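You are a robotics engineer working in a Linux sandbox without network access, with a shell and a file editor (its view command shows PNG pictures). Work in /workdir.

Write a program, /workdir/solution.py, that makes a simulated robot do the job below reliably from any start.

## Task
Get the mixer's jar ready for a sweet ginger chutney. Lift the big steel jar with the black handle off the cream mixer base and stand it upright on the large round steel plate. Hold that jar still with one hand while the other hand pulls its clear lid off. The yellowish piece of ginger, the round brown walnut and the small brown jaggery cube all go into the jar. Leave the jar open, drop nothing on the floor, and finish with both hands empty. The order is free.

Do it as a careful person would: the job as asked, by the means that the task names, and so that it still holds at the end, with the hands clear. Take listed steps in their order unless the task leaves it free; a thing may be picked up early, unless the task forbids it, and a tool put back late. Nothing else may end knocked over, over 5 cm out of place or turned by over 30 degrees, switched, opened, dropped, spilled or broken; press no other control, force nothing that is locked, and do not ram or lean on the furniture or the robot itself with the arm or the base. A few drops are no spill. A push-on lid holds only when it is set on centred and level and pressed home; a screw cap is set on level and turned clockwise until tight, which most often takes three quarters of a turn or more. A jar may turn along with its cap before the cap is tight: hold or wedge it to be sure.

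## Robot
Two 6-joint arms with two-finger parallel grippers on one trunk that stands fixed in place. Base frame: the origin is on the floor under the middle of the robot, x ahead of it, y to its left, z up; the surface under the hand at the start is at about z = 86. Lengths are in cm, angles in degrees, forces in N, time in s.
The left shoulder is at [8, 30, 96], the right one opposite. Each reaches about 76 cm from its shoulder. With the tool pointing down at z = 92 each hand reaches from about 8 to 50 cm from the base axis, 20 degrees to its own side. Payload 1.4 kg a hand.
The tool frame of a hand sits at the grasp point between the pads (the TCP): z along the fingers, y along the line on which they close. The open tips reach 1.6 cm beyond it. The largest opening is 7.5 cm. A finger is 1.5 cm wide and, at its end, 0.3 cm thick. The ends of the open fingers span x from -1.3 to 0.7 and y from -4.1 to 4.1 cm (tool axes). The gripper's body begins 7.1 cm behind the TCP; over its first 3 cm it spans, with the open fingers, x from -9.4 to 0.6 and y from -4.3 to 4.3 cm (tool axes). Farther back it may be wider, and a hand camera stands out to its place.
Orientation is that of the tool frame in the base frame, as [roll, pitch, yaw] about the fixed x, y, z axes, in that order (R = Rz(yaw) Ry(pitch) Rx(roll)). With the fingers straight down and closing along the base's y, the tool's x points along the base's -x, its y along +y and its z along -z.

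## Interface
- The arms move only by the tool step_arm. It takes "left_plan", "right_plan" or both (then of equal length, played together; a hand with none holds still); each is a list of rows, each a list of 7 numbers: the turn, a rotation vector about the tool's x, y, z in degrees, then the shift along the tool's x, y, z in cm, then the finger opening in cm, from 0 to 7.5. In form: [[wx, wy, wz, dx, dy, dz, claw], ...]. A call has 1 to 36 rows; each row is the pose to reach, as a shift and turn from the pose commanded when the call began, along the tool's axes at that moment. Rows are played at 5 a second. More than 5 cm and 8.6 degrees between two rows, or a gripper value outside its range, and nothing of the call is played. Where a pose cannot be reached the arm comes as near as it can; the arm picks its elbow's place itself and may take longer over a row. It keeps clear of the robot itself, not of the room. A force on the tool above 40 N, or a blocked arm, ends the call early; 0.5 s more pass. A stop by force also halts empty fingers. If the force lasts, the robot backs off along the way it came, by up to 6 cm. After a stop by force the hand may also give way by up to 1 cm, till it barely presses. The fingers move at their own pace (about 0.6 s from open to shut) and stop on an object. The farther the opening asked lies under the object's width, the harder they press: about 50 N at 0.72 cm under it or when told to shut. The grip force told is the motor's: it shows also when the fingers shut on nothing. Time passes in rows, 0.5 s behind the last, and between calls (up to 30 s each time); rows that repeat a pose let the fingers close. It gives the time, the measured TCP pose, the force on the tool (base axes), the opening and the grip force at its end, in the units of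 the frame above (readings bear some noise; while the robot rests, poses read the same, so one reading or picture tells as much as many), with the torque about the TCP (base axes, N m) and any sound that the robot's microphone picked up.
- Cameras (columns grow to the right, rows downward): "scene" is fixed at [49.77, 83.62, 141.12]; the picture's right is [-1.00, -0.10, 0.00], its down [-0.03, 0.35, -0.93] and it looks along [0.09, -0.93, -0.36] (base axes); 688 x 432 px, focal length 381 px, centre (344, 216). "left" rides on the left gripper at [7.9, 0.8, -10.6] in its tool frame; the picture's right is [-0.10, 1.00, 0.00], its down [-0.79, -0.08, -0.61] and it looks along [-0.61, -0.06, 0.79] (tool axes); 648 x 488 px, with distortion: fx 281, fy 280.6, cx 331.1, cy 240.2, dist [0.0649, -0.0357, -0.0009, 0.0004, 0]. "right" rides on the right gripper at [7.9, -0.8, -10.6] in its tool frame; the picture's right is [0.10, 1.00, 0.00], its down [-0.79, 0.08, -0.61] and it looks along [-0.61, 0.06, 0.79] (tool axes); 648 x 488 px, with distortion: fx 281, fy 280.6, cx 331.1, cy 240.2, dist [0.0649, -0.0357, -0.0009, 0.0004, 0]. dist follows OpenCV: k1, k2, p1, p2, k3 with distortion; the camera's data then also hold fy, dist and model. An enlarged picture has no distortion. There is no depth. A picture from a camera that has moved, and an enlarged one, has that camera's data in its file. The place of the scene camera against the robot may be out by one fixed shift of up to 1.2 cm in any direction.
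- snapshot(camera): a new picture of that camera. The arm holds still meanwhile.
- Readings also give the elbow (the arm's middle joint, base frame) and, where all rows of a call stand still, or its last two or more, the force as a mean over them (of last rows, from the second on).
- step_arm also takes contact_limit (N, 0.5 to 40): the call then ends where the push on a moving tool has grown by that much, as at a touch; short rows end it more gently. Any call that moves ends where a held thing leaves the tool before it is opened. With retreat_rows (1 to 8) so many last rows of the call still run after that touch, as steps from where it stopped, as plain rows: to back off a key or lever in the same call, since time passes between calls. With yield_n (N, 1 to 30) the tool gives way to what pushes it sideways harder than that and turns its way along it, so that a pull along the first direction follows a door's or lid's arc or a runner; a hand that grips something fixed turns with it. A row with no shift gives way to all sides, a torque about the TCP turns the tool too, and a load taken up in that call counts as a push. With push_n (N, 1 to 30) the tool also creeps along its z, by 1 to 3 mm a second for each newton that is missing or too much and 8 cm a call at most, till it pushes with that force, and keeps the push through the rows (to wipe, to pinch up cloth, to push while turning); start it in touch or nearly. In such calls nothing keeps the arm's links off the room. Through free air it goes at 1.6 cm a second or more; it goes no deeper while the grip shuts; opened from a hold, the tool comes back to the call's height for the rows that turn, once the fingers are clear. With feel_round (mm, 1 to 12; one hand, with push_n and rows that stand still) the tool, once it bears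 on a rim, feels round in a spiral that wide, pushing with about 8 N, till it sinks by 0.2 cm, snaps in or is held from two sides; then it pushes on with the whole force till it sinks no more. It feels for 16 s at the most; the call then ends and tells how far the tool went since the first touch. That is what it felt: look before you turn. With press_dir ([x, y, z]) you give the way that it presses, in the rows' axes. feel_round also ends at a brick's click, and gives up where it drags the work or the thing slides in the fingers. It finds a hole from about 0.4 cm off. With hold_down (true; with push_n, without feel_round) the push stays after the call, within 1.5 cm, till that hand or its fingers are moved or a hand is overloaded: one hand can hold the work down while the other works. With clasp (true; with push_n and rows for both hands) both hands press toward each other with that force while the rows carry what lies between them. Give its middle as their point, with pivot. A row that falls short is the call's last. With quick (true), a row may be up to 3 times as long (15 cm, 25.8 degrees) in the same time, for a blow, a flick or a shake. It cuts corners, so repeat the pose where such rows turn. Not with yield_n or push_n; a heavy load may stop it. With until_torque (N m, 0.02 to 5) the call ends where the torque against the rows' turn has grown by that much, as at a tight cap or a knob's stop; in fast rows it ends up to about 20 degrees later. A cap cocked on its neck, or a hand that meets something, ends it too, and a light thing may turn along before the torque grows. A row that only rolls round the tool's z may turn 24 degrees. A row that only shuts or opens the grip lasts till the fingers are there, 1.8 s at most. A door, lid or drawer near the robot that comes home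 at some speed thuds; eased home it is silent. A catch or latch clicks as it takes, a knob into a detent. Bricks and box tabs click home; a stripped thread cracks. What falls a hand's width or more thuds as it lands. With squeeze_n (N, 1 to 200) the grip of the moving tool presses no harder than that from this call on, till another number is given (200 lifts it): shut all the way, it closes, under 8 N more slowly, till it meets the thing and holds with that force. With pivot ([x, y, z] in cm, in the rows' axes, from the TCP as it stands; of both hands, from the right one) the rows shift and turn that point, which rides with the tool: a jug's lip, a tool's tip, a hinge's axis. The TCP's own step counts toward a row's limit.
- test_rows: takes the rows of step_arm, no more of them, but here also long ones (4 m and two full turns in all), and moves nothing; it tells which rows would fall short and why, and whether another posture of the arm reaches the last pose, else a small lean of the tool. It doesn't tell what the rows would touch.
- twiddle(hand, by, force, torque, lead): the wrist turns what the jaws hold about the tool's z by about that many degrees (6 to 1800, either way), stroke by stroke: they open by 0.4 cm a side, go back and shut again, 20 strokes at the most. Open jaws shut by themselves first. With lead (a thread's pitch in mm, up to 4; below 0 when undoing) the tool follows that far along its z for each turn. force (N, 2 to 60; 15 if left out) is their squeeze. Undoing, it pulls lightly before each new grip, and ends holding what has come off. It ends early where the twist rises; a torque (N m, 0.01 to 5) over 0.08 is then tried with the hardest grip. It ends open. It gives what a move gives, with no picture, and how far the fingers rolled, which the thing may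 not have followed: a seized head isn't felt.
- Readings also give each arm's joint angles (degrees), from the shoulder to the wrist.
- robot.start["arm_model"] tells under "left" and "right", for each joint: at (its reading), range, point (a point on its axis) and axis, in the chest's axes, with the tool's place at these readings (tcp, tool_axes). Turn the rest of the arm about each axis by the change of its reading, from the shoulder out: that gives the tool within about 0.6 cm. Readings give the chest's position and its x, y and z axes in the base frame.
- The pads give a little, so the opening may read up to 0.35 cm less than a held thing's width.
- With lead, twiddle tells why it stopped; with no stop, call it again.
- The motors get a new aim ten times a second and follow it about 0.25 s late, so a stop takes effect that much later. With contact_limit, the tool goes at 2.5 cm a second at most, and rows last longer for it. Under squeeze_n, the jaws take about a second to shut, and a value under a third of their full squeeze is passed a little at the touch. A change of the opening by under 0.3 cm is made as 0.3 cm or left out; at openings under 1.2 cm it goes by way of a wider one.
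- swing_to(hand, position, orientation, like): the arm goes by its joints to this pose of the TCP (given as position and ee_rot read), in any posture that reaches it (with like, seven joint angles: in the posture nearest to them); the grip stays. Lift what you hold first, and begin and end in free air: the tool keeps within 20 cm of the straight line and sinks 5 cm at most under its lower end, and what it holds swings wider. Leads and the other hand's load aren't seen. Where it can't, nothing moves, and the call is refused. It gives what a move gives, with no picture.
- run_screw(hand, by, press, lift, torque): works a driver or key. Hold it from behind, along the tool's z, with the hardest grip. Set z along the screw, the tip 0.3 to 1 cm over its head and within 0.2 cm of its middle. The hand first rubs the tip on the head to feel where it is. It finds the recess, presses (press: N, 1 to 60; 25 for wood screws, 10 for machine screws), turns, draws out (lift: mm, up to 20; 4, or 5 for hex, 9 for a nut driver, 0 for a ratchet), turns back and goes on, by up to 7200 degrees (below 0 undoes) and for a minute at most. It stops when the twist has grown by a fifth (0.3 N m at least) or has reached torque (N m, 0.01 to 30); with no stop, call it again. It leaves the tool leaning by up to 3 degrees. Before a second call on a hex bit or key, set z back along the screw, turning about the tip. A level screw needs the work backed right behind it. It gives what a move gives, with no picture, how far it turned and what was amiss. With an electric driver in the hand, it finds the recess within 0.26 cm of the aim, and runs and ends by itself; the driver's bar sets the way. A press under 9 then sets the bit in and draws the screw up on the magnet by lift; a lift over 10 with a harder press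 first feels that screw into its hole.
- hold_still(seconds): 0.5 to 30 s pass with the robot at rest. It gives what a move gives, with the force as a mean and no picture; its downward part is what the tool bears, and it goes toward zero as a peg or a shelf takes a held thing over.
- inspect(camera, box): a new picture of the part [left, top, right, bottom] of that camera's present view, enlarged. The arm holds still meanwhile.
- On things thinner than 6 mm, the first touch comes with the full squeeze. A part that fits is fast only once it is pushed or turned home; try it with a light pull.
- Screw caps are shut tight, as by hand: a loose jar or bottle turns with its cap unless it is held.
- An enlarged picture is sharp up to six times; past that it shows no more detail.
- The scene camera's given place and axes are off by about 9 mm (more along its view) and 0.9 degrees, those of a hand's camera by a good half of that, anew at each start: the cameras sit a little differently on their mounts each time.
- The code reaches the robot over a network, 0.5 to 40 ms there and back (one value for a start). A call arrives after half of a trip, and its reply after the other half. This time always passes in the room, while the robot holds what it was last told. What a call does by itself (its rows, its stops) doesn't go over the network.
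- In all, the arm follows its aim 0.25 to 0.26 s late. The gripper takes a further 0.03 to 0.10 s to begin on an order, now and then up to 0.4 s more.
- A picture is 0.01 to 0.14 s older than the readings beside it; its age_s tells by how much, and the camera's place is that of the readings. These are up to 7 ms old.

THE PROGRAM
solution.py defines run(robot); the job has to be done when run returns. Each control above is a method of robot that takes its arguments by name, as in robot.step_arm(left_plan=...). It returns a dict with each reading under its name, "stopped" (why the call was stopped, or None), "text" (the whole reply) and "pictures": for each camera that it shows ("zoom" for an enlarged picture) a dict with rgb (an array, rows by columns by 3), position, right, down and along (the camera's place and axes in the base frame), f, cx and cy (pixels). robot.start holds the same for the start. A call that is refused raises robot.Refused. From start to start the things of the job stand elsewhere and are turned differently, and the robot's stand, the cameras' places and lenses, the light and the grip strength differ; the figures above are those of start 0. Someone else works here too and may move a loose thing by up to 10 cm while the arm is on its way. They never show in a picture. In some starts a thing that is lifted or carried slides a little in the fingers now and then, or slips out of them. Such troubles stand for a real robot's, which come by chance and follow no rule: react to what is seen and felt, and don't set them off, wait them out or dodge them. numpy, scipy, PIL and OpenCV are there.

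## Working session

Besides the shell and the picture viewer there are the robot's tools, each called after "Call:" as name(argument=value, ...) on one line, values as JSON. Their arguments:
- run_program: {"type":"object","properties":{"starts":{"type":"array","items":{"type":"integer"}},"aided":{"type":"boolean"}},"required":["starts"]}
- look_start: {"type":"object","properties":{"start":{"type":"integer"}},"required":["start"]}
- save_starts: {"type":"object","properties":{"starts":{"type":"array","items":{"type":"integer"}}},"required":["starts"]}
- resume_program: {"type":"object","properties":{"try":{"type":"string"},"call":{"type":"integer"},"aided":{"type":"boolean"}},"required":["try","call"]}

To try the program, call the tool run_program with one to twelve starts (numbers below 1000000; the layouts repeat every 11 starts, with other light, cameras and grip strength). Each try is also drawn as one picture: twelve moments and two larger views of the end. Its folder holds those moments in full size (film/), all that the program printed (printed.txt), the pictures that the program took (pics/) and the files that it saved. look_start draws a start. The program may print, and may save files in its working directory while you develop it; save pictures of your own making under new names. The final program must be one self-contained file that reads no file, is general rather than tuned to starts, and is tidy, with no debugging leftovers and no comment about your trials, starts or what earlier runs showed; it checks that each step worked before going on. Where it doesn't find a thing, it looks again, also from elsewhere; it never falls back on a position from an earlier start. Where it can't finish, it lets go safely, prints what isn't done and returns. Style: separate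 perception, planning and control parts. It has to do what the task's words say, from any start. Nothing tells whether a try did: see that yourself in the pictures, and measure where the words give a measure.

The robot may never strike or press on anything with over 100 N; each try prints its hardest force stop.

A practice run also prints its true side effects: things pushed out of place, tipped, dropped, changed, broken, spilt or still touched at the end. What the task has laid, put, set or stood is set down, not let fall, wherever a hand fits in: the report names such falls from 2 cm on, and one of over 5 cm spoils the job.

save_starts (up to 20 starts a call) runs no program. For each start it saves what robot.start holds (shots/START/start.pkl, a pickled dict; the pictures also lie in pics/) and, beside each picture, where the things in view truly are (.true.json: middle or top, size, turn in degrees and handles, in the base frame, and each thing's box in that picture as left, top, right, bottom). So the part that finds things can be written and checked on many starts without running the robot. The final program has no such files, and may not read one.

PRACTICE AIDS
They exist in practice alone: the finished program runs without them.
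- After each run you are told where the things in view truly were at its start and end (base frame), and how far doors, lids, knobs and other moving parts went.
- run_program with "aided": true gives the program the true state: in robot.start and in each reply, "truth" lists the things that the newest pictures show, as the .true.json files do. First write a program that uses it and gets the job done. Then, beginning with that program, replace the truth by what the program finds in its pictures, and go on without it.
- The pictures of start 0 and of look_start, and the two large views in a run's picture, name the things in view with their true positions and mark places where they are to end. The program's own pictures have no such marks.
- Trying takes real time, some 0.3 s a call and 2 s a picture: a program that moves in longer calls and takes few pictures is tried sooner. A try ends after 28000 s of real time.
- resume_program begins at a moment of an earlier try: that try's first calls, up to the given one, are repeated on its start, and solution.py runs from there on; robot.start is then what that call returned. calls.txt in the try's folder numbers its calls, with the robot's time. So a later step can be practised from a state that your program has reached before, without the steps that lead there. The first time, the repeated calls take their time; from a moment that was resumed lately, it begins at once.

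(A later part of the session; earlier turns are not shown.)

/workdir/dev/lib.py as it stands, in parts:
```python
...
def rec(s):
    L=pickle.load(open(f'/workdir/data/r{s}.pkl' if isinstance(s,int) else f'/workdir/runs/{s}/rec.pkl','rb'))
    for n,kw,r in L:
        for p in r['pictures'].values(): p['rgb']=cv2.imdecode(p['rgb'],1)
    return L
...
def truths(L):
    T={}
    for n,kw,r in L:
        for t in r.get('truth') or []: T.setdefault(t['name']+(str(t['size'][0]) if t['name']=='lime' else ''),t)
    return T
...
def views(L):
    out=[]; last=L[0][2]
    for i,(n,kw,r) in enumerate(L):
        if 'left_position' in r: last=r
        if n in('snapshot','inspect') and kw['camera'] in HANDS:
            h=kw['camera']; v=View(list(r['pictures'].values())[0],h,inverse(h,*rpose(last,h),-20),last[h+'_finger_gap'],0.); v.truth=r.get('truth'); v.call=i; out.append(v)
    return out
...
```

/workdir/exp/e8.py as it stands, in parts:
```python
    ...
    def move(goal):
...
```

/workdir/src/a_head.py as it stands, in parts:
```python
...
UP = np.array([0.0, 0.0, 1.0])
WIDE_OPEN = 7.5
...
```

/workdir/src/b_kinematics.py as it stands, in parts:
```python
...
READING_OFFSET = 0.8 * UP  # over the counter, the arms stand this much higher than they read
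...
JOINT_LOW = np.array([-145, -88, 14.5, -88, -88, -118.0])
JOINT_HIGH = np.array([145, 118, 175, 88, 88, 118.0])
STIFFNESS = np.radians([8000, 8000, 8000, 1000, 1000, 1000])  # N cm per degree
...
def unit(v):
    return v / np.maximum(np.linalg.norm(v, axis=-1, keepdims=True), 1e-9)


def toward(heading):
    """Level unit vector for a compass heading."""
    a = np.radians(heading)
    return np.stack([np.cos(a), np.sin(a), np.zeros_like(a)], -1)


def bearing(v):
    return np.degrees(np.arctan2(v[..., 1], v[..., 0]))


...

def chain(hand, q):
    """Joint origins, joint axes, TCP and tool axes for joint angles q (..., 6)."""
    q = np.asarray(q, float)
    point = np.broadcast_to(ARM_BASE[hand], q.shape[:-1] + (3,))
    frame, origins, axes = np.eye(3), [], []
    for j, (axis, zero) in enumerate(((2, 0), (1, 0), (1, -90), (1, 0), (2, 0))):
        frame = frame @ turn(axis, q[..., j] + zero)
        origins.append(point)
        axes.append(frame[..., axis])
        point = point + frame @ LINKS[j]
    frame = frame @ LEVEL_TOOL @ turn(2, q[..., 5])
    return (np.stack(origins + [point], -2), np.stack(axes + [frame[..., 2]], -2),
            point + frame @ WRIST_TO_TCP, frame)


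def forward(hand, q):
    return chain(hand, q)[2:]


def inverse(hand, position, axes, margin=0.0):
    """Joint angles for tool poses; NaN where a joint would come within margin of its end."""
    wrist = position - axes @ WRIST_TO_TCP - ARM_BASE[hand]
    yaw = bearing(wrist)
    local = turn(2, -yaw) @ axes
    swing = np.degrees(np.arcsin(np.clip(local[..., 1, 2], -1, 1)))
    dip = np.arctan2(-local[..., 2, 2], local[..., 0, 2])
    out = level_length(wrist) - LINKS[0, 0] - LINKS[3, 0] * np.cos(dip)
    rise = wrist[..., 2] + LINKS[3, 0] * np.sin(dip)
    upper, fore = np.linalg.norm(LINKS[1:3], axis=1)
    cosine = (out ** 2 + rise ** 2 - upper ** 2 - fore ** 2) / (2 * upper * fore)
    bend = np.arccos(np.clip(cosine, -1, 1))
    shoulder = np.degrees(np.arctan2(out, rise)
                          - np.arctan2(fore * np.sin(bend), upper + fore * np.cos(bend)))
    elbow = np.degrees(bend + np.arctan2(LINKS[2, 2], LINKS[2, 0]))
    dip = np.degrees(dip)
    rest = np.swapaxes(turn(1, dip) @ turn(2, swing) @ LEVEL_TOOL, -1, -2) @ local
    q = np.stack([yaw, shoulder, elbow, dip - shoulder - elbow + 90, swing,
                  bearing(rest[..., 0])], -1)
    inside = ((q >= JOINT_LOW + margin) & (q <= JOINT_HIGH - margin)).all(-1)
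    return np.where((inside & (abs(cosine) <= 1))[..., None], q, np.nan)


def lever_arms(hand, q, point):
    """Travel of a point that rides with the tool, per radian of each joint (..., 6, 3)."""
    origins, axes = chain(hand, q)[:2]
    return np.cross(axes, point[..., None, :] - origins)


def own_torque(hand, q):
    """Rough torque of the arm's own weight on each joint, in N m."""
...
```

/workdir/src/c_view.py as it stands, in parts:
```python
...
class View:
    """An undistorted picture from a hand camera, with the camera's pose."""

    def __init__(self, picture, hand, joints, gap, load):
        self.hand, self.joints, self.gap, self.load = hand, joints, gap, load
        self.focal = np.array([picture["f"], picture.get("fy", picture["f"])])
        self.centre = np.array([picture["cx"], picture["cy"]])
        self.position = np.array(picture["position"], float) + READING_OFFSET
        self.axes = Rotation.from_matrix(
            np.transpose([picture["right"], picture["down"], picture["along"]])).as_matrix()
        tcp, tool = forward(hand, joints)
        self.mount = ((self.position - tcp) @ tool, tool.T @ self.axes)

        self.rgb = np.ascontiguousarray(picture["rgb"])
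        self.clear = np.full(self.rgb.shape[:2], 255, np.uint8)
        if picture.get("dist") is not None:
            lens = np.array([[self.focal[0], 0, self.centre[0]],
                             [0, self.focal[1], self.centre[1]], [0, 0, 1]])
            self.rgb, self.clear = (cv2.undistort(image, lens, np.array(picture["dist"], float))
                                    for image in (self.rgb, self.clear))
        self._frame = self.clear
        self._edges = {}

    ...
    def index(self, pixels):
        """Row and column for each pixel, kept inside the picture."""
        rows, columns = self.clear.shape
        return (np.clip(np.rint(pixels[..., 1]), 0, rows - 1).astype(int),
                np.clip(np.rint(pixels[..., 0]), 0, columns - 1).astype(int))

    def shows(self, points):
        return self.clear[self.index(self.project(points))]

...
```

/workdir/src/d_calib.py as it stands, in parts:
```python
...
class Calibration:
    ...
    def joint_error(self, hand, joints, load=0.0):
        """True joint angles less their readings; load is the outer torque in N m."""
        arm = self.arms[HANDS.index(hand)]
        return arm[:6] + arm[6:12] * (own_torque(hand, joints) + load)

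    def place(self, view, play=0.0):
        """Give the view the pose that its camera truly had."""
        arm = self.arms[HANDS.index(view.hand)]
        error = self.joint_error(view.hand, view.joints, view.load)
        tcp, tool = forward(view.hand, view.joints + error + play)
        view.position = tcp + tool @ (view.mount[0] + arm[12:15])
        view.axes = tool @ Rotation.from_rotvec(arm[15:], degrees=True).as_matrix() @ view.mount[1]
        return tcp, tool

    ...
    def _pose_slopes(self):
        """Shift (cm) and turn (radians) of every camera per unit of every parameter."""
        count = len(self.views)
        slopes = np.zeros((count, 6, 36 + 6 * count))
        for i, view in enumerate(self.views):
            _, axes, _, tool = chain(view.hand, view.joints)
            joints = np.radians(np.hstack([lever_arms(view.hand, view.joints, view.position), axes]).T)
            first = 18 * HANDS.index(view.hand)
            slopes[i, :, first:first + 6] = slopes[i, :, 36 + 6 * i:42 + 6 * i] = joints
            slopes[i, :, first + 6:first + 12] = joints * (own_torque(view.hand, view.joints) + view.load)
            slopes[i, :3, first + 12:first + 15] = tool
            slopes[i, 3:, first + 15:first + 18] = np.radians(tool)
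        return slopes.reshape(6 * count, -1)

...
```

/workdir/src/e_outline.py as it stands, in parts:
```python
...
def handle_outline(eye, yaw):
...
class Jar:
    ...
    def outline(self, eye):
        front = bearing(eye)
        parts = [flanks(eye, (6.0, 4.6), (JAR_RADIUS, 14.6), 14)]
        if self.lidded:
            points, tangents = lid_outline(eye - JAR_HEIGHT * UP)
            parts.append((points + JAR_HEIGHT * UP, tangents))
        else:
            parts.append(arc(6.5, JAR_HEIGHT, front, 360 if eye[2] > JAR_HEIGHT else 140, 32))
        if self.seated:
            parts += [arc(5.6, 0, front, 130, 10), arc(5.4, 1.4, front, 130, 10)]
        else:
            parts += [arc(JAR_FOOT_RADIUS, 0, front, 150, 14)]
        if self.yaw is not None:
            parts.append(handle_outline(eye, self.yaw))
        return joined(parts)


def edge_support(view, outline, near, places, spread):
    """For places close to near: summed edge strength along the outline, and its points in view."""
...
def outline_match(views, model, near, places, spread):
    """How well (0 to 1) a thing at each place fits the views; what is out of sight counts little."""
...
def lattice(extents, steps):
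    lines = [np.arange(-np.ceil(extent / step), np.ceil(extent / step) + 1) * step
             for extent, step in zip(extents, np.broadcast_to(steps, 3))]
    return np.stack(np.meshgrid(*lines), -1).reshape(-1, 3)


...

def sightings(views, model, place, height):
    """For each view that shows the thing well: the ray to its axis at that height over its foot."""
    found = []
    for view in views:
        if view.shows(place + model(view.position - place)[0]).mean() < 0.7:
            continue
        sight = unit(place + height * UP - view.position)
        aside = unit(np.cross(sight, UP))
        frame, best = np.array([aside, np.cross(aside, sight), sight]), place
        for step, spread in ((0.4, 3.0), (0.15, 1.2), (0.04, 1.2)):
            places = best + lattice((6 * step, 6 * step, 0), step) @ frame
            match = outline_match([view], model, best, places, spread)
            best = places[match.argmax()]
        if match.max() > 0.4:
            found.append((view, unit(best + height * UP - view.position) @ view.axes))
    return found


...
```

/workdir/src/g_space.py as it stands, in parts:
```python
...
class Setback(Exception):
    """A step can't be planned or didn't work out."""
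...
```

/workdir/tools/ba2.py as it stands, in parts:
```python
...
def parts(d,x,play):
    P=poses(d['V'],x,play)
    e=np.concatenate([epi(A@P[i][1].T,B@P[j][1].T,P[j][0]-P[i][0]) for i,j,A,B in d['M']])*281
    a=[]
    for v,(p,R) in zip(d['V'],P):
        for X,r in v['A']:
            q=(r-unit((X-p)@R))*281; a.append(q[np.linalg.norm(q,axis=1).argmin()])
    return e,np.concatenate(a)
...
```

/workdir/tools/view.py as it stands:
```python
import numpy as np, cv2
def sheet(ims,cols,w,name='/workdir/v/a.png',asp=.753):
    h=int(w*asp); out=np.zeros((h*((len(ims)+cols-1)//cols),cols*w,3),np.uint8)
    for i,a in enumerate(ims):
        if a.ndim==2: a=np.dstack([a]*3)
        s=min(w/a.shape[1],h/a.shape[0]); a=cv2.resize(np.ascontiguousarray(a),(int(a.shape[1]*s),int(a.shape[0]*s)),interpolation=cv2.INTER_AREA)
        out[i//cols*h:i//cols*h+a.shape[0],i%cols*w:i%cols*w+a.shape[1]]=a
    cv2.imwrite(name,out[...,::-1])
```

```bash
cd /workdir && cat > src/i_control.py <<'E'

# ======================================================================================
# Control
# ======================================================================================

FRICTION = np.array([0.25, 0.4, 0.3, 0.37, 0.35, 0.3])  # degrees by which a joint trails its command
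BRISK, STEADY, GENTLE = 3.5, 2.2, 1.1  # cm per row
HARD_SQUEEZE = 200


def eased(hand, path, pace):
    """Joint angles, one set for each row, that run through a path with a soft start and end."""
    tcp, tool = forward(hand, path)
    turns = np.degrees(Rotation.from_matrix(np.swapaxes(tool[:-1], 1, 2) @ tool[1:]).magnitude())
    efforts = np.max([np.linalg.norm(np.diff(tcp, axis=0), axis=1), turns / 1.8,
                      abs(np.diff(path, axis=0)).max(1) / 3], axis=0)
    travel = np.r_[0, np.cumsum(efforts + 1e-6)]
    rows = np.arange(1, np.ceil(travel[-1] / pace) + 4)
    speeds = np.r_[np.minimum(4, np.minimum(rows, rows[::-1])), 0]
    stations = travel[-1] * np.cumsum(speeds) / speeds.sum()
    return np.column_stack([np.interp(stations, travel, angles) for angles in path.T])


class Arm:
    """Steers one soft arm by true joint angles, allowing for its offsets, load and friction."""

    def __init__(self, robot, hand, calibration, readings):
        self.robot, self.hand, self.calibration = robot, hand, calibration
        self.readings = readings  # shared by both arms
        self.claw = self.opening = WIDE_OPEN
        self.lift, self.lift_point = 0.0, np.zeros(3)  # upward force, and where in the tool frame
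        self.way_out = None  # from a grip back into free air, in the tool frame
        self.load = None
        self._start_afresh()

    def _start_afresh(self):
        self._command, self._commanded_pose = self.read_joints, self._read_pose
        self._trim, self._direction = np.zeros(6), np.zeros(6)
        self.aim = self.joints

    @property
    def _read_pose(self):
        return (self.readings[f"{self.hand}_position"] + READING_OFFSET,
                Rotation.from_euler("xyz", self.readings[f"{self.hand}_ee_rot"], degrees=True).as_matrix())

    @property
    def read_joints(self):
        return inverse(self.hand, *self._read_pose, None)

    @property
    def joints(self):
        q = self.read_joints
        return q + self.calibration.joint_error(self.hand, q, -self._torque(q, self.lift) / 100)

    @property
    def pose(self):
        return forward(self.hand, self.joints)

    @property
    def gap(self):
        return self.readings[f"{self.hand}_finger_gap"]

    def _torque(self, q, lift):
        tcp, tool = forward(self.hand, q)
        return lever_arms(self.hand, q, tcp + tool @ self.lift_point)[..., 2] * lift

    def follow(self, path, pace=BRISK, lift=None, **options):
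        """Go along a joint path, while the upward force changes evenly to lift."""
        lifts = np.linspace(self.lift, self.lift if lift is None else lift, len(path) + 1)[1:]
        torque, directions = self._torque(path, lifts[:, None]), []
        for change in np.diff(np.vstack([self.aim, path]), axis=0):
            self._direction = np.clip(self._direction + change / 0.1, -1, 1)
            directions.append(self._direction)
        commands = (path - self.calibration.joint_error(self.hand, path, -torque / 100)
                    + torque / STIFFNESS + FRICTION * directions).clip(JOINT_LOW, JOINT_HIGH)
        commands = eased(self.hand, np.vstack([self._command, commands]), pace)
        self.aim, self.lift = path[-1], lifts[-1]
        for first in range(0, len(commands), 36):
            self._play(commands[first:first + 36], options)

    def _play(self, commands, options):
        tcp, tool = forward(self.hand, commands)
        tcp, tool = tcp + self._trim[:3], Rotation.from_rotvec(self._trim[3:], degrees=True).as_matrix() @ tool
        origin, axes = self._commanded_pose
        rows = np.column_stack([Rotation.from_matrix(axes.T @ tool).as_rotvec(degrees=True),
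                                (tcp - origin) @ axes, np.full(len(tcp), self.claw)])
        try:
            self.readings.update(self.robot.step_arm(**{f"{self.hand}_plan": rows.tolist()}, **options))
        except self.robot.Refused as refusal:
            self.aim = self.joints
            raise Setback(f"a move of the {self.hand} arm was refused: {refusal}") from refusal
        self._command, self._commanded_pose = commands[-1], (tcp[-1], tool[-1])
        if self.readings["stopped"]:
            self._start_afresh()
            raise Setback(f"the {self.hand} arm was stopped: {self.readings['stopped']}")

    def stay(self, **options):
        self.follow(np.tile(self.aim, (4, 1)), STEADY, **options)

    def settle(self, tolerance=0.25):
        """Trim the command until the tool stands where it is aimed."""
        for _ in range(3):
            (tcp, tool), (aimed_tcp, aimed_tool) = self.pose, forward(self.hand, self.aim)
            if np.linalg.norm(aimed_tcp - tcp) < tolerance:
                break
            twist = Rotation.from_matrix(aimed_tool @ tool.T).as_rotvec(degrees=True)
            self._trim += np.r_[aimed_tcp - tcp, twist].clip(-2, 2)
            self._direction = np.clip(self._direction + (self.aim - self.joints) / 0.2, -1, 1)
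            self.stay()

    def relax(self):
        """Aim where the tool stands, so that it no longer strains against what it holds."""
        self.aim, self._direction = self.joints, np.zeros(6)

    def slide(self, shift, pace=GENTLE):
        """Shift the tool in a straight line, as far as the arm reaches."""
        tcp, tool = forward(self.hand, self.aim)
        line = tcp + np.linspace(0, 1, 12)[:, None] * shift
        self.follow(inverse(self.hand, line, tool, None).clip(JOINT_LOW, JOINT_HIGH), pace)

    def open(self, opening):
        if opening != self.claw:
            self.claw = self.opening = opening
            self.stay()

    def close_in(self, move):
        """Follow a move's approach from its standoff, and note the way back."""
        tcp, tool = move.pose
        self.way_out = (forward(self.hand, move.approach[0])[0] - tcp) @ tool
        self.follow(move.approach, GENTLE)

    def grip(self, what, widths, squeeze=HARD_SQUEEZE):
        self.claw = 0.0
        self.stay(squeeze_n=squeeze)
        self.check_grip(what, widths)

    def check_grip(self, what, widths):
        if not widths[0] < self.gap < widths[1]:
            raise Setback(f"the {self.hand} hand doesn't hold the {what}")

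    def let_go(self):
        """Leave the held thing to what it rests on, open the fingers and back away."""
        if self.lift:
            self.stay(lift=0.0)
        self.relax()
        self.load = None
        self.open(self.opening)
        way_out, self.way_out = self.way_out, None
        if way_out is not None:
            self.slide(self.pose[1] @ way_out)

    def snapshot(self):
        picture = self.robot.snapshot(camera=self.hand)["pictures"][self.hand]
        return View(picture, self.hand, self.read_joints, self.gap)
E
python - <<'E'
import re
def sub(f,a,b,n=1):
    s=open(f).read(); assert s.count(a)>=1,(f,a); s=s.replace(a,b); open(f,'w').write(s)
f='/workdir/src/b_kinematics.py'
sub(f,'''    """Joint angles for tool poses; NaN where a joint would come within margin of its end."""''','''    """Joint angles for tool poses: NaN where out of reach or within margin of a joint's end.

    With no margin, the angles that come nearest.
    """''')
sub(f,'''    inside = ((q >=''','''    if margin is None:
        return q
    inside = ((q >=''')
sub(f,'''def chain(hand, q):''','''def pitch_of(tool):
    return -np.degrees(np.arcsin(tool[2, 2]))


def chain(hand, q):''')
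f='/workdir/src/c_view.py'
sub(f,"joints, gap, load):\n        self.hand, self.joints, self.gap, self.load = hand, joints, gap, load","joints, gap):\n        self.hand, self.joints, self.gap = hand, joints, gap")
f='/workdir/src/d_calib.py'
sub(f,"self.joint_error(view.hand, view.joints, view.load)","self.joint_error(view.hand, view.joints)")
sub(f,"(own_torque(view.hand, view.joints) + view.load)","own_torque(view.hand, view.joints)")
sub('/workdir/dev/lib.py',"-20),last[h+'_finger_gap'],0.)","None),last[h+'_finger_gap'])")
f='/workdir/src/e_outline.py'
s=open(f).read(); s=s[:s.index('def sightings')]+'''def apparent_place(view, model, place):
    """Where one view shows the thing, at the same distance as place, and how well it fits there."""
    sight = unit(place + 5 * UP - view.position)
    aside = unit(np.cross(sight, UP))
    frame = np.array([aside, np.cross(aside, sight), sight])
    for step, spread in ((0.4, 3.0), (0.15, 1.2), (0.04, 1.2)):
        places = place + lattice((6 * step, 6 * step, 0), step) @ frame
        match = outline_match([view], model, place, places, spread)
        place = places[match.argmax()]
    return place, match.max()


def clear_views(views, model, place, share=0.7):
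    """The views that show the thing well, each with the thing's apparent place."""
    found = [(view, *apparent_place(view, model, place)) for view in views
             if view.shows(place + model(view.position - place)[0]).mean() >= share]
    return [(view, apparent) for view, apparent, match in found if match > 0.4]


def landmark(views, model, place, true_z, height):
    """A point on the thing's axis as the calibration takes it: its height, and the rays to it."""
    return true_z + height, [(view, unit(apparent + height * UP - view.position) @ view.axes)
                             for view, apparent in clear_views(views, model, place)]


def handle_yaw(views, jar):
    """The yaw of the jar's handle for which most edges speak; a hidden handle counts as neutral."""
    yaws = np.arange(-180, 180, 1.5)
    evidence = np.zeros(len(yaws))
    for view, foot in clear_views(views, jar.outline, jar.foot, 0.4):
        for i, yaw in enumerate(yaws):
            strength, seen = edge_support(view, handle_outline(view.position - foot, yaw), foot, foot[None], 1.2)
            evidence[i] += strength[0] - 0.35 * seen[0]
    return float(bearing(np.exp(evidence - evidence.max()) @ toward(yaws)))
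'''
s=s.replace('''        if self.yaw is not None:
            parts.append(handle_outline(eye, self.yaw))
''','')
open(f,'w').write(s)
E
cd dev; python - <<'E'
from lib import *
L=rec(11); T=truths(L)
for k in ('ginger','walnut','jaggery cube','big mixer jar lid','steel plate'): print(T[k])
print([ (n,list(r.keys())) for n,kw,r in L[1:3]])
print(list(T))
E
```

```text
{'name': 'ginger', 'centre': [77.3, 14.8, 87.1], 'size': [6.8, 3.2, 2.3], 'yaw': -114.0, 'tilt': 0, 'foot_top_z': [86.0, 88.3]}
{'name': 'walnut', 'centre': [54.1, 31.6, 87.5], 'size': [3.2, 3.6, 3.0], 'yaw': 63.0, 'tilt': 0, 'foot_top_z': [86.0, 89.0]}
{'name': 'jaggery cube', 'centre': [67.8, 14.4, 87.1], 'size': [2.6, 2.2, 2.2], 'yaw': -87.0, 'tilt': 0, 'foot_top_z': [86.0, 88.2]}
{'name': 'big mixer jar lid', 'centre': [65.0, -27.8, 118.0], 'size': [13.8, 13.8, 4.0], 'yaw': 116.0, 'tilt': 0, 'foot_top_z': [116.0, 120.0]}
{'name': 'steel plate', 'centre': [57.9, -0.2, 86.8], 'size': [25.0, 23.8, 1.6], 'yaw': 176.0, 'tilt': 0, 'foot_top_z': [86.0, 87.6]}
[('step_arm', ['stopped', 'text', 'time_s', 'left_position', 'left_ee_rot', 'left_ft_force', 'left_moment', 'left_finger_gap', 'left_grasp_force', 'left_joint angles', 'left_elbow', 'right_position', 'right_ee_rot', 'right_ft_force', 'right_moment', 'right_finger_gap', 'right_grasp_force', 'right_joint angles', 'right_elbow', "left joints allow a turn about the tool's z of", "right joints allow a turn about the tool's z of", 'chest position', 'chest axes', 'truth', 'pictures']), ('snapshot', ['stopped', 'text', 'taken', 'truth', 'pictures'])]
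['big mixer jar', 'steel plate', 'ginger', 'walnut', 'jaggery cube', 'mixer grinder', 'spice top drawer', 'mixer grinder cord', 'mixer speed knob', 'plate top drawer', 'big mixer jar lid', 'lime3.5', 'steel tumbler', 'lime4.0', 'spice third drawer', 'lime half', 'garlic clove', 'puri press lid', 'puri press', 'lime press plunger', 'mixer grinder plug']
```

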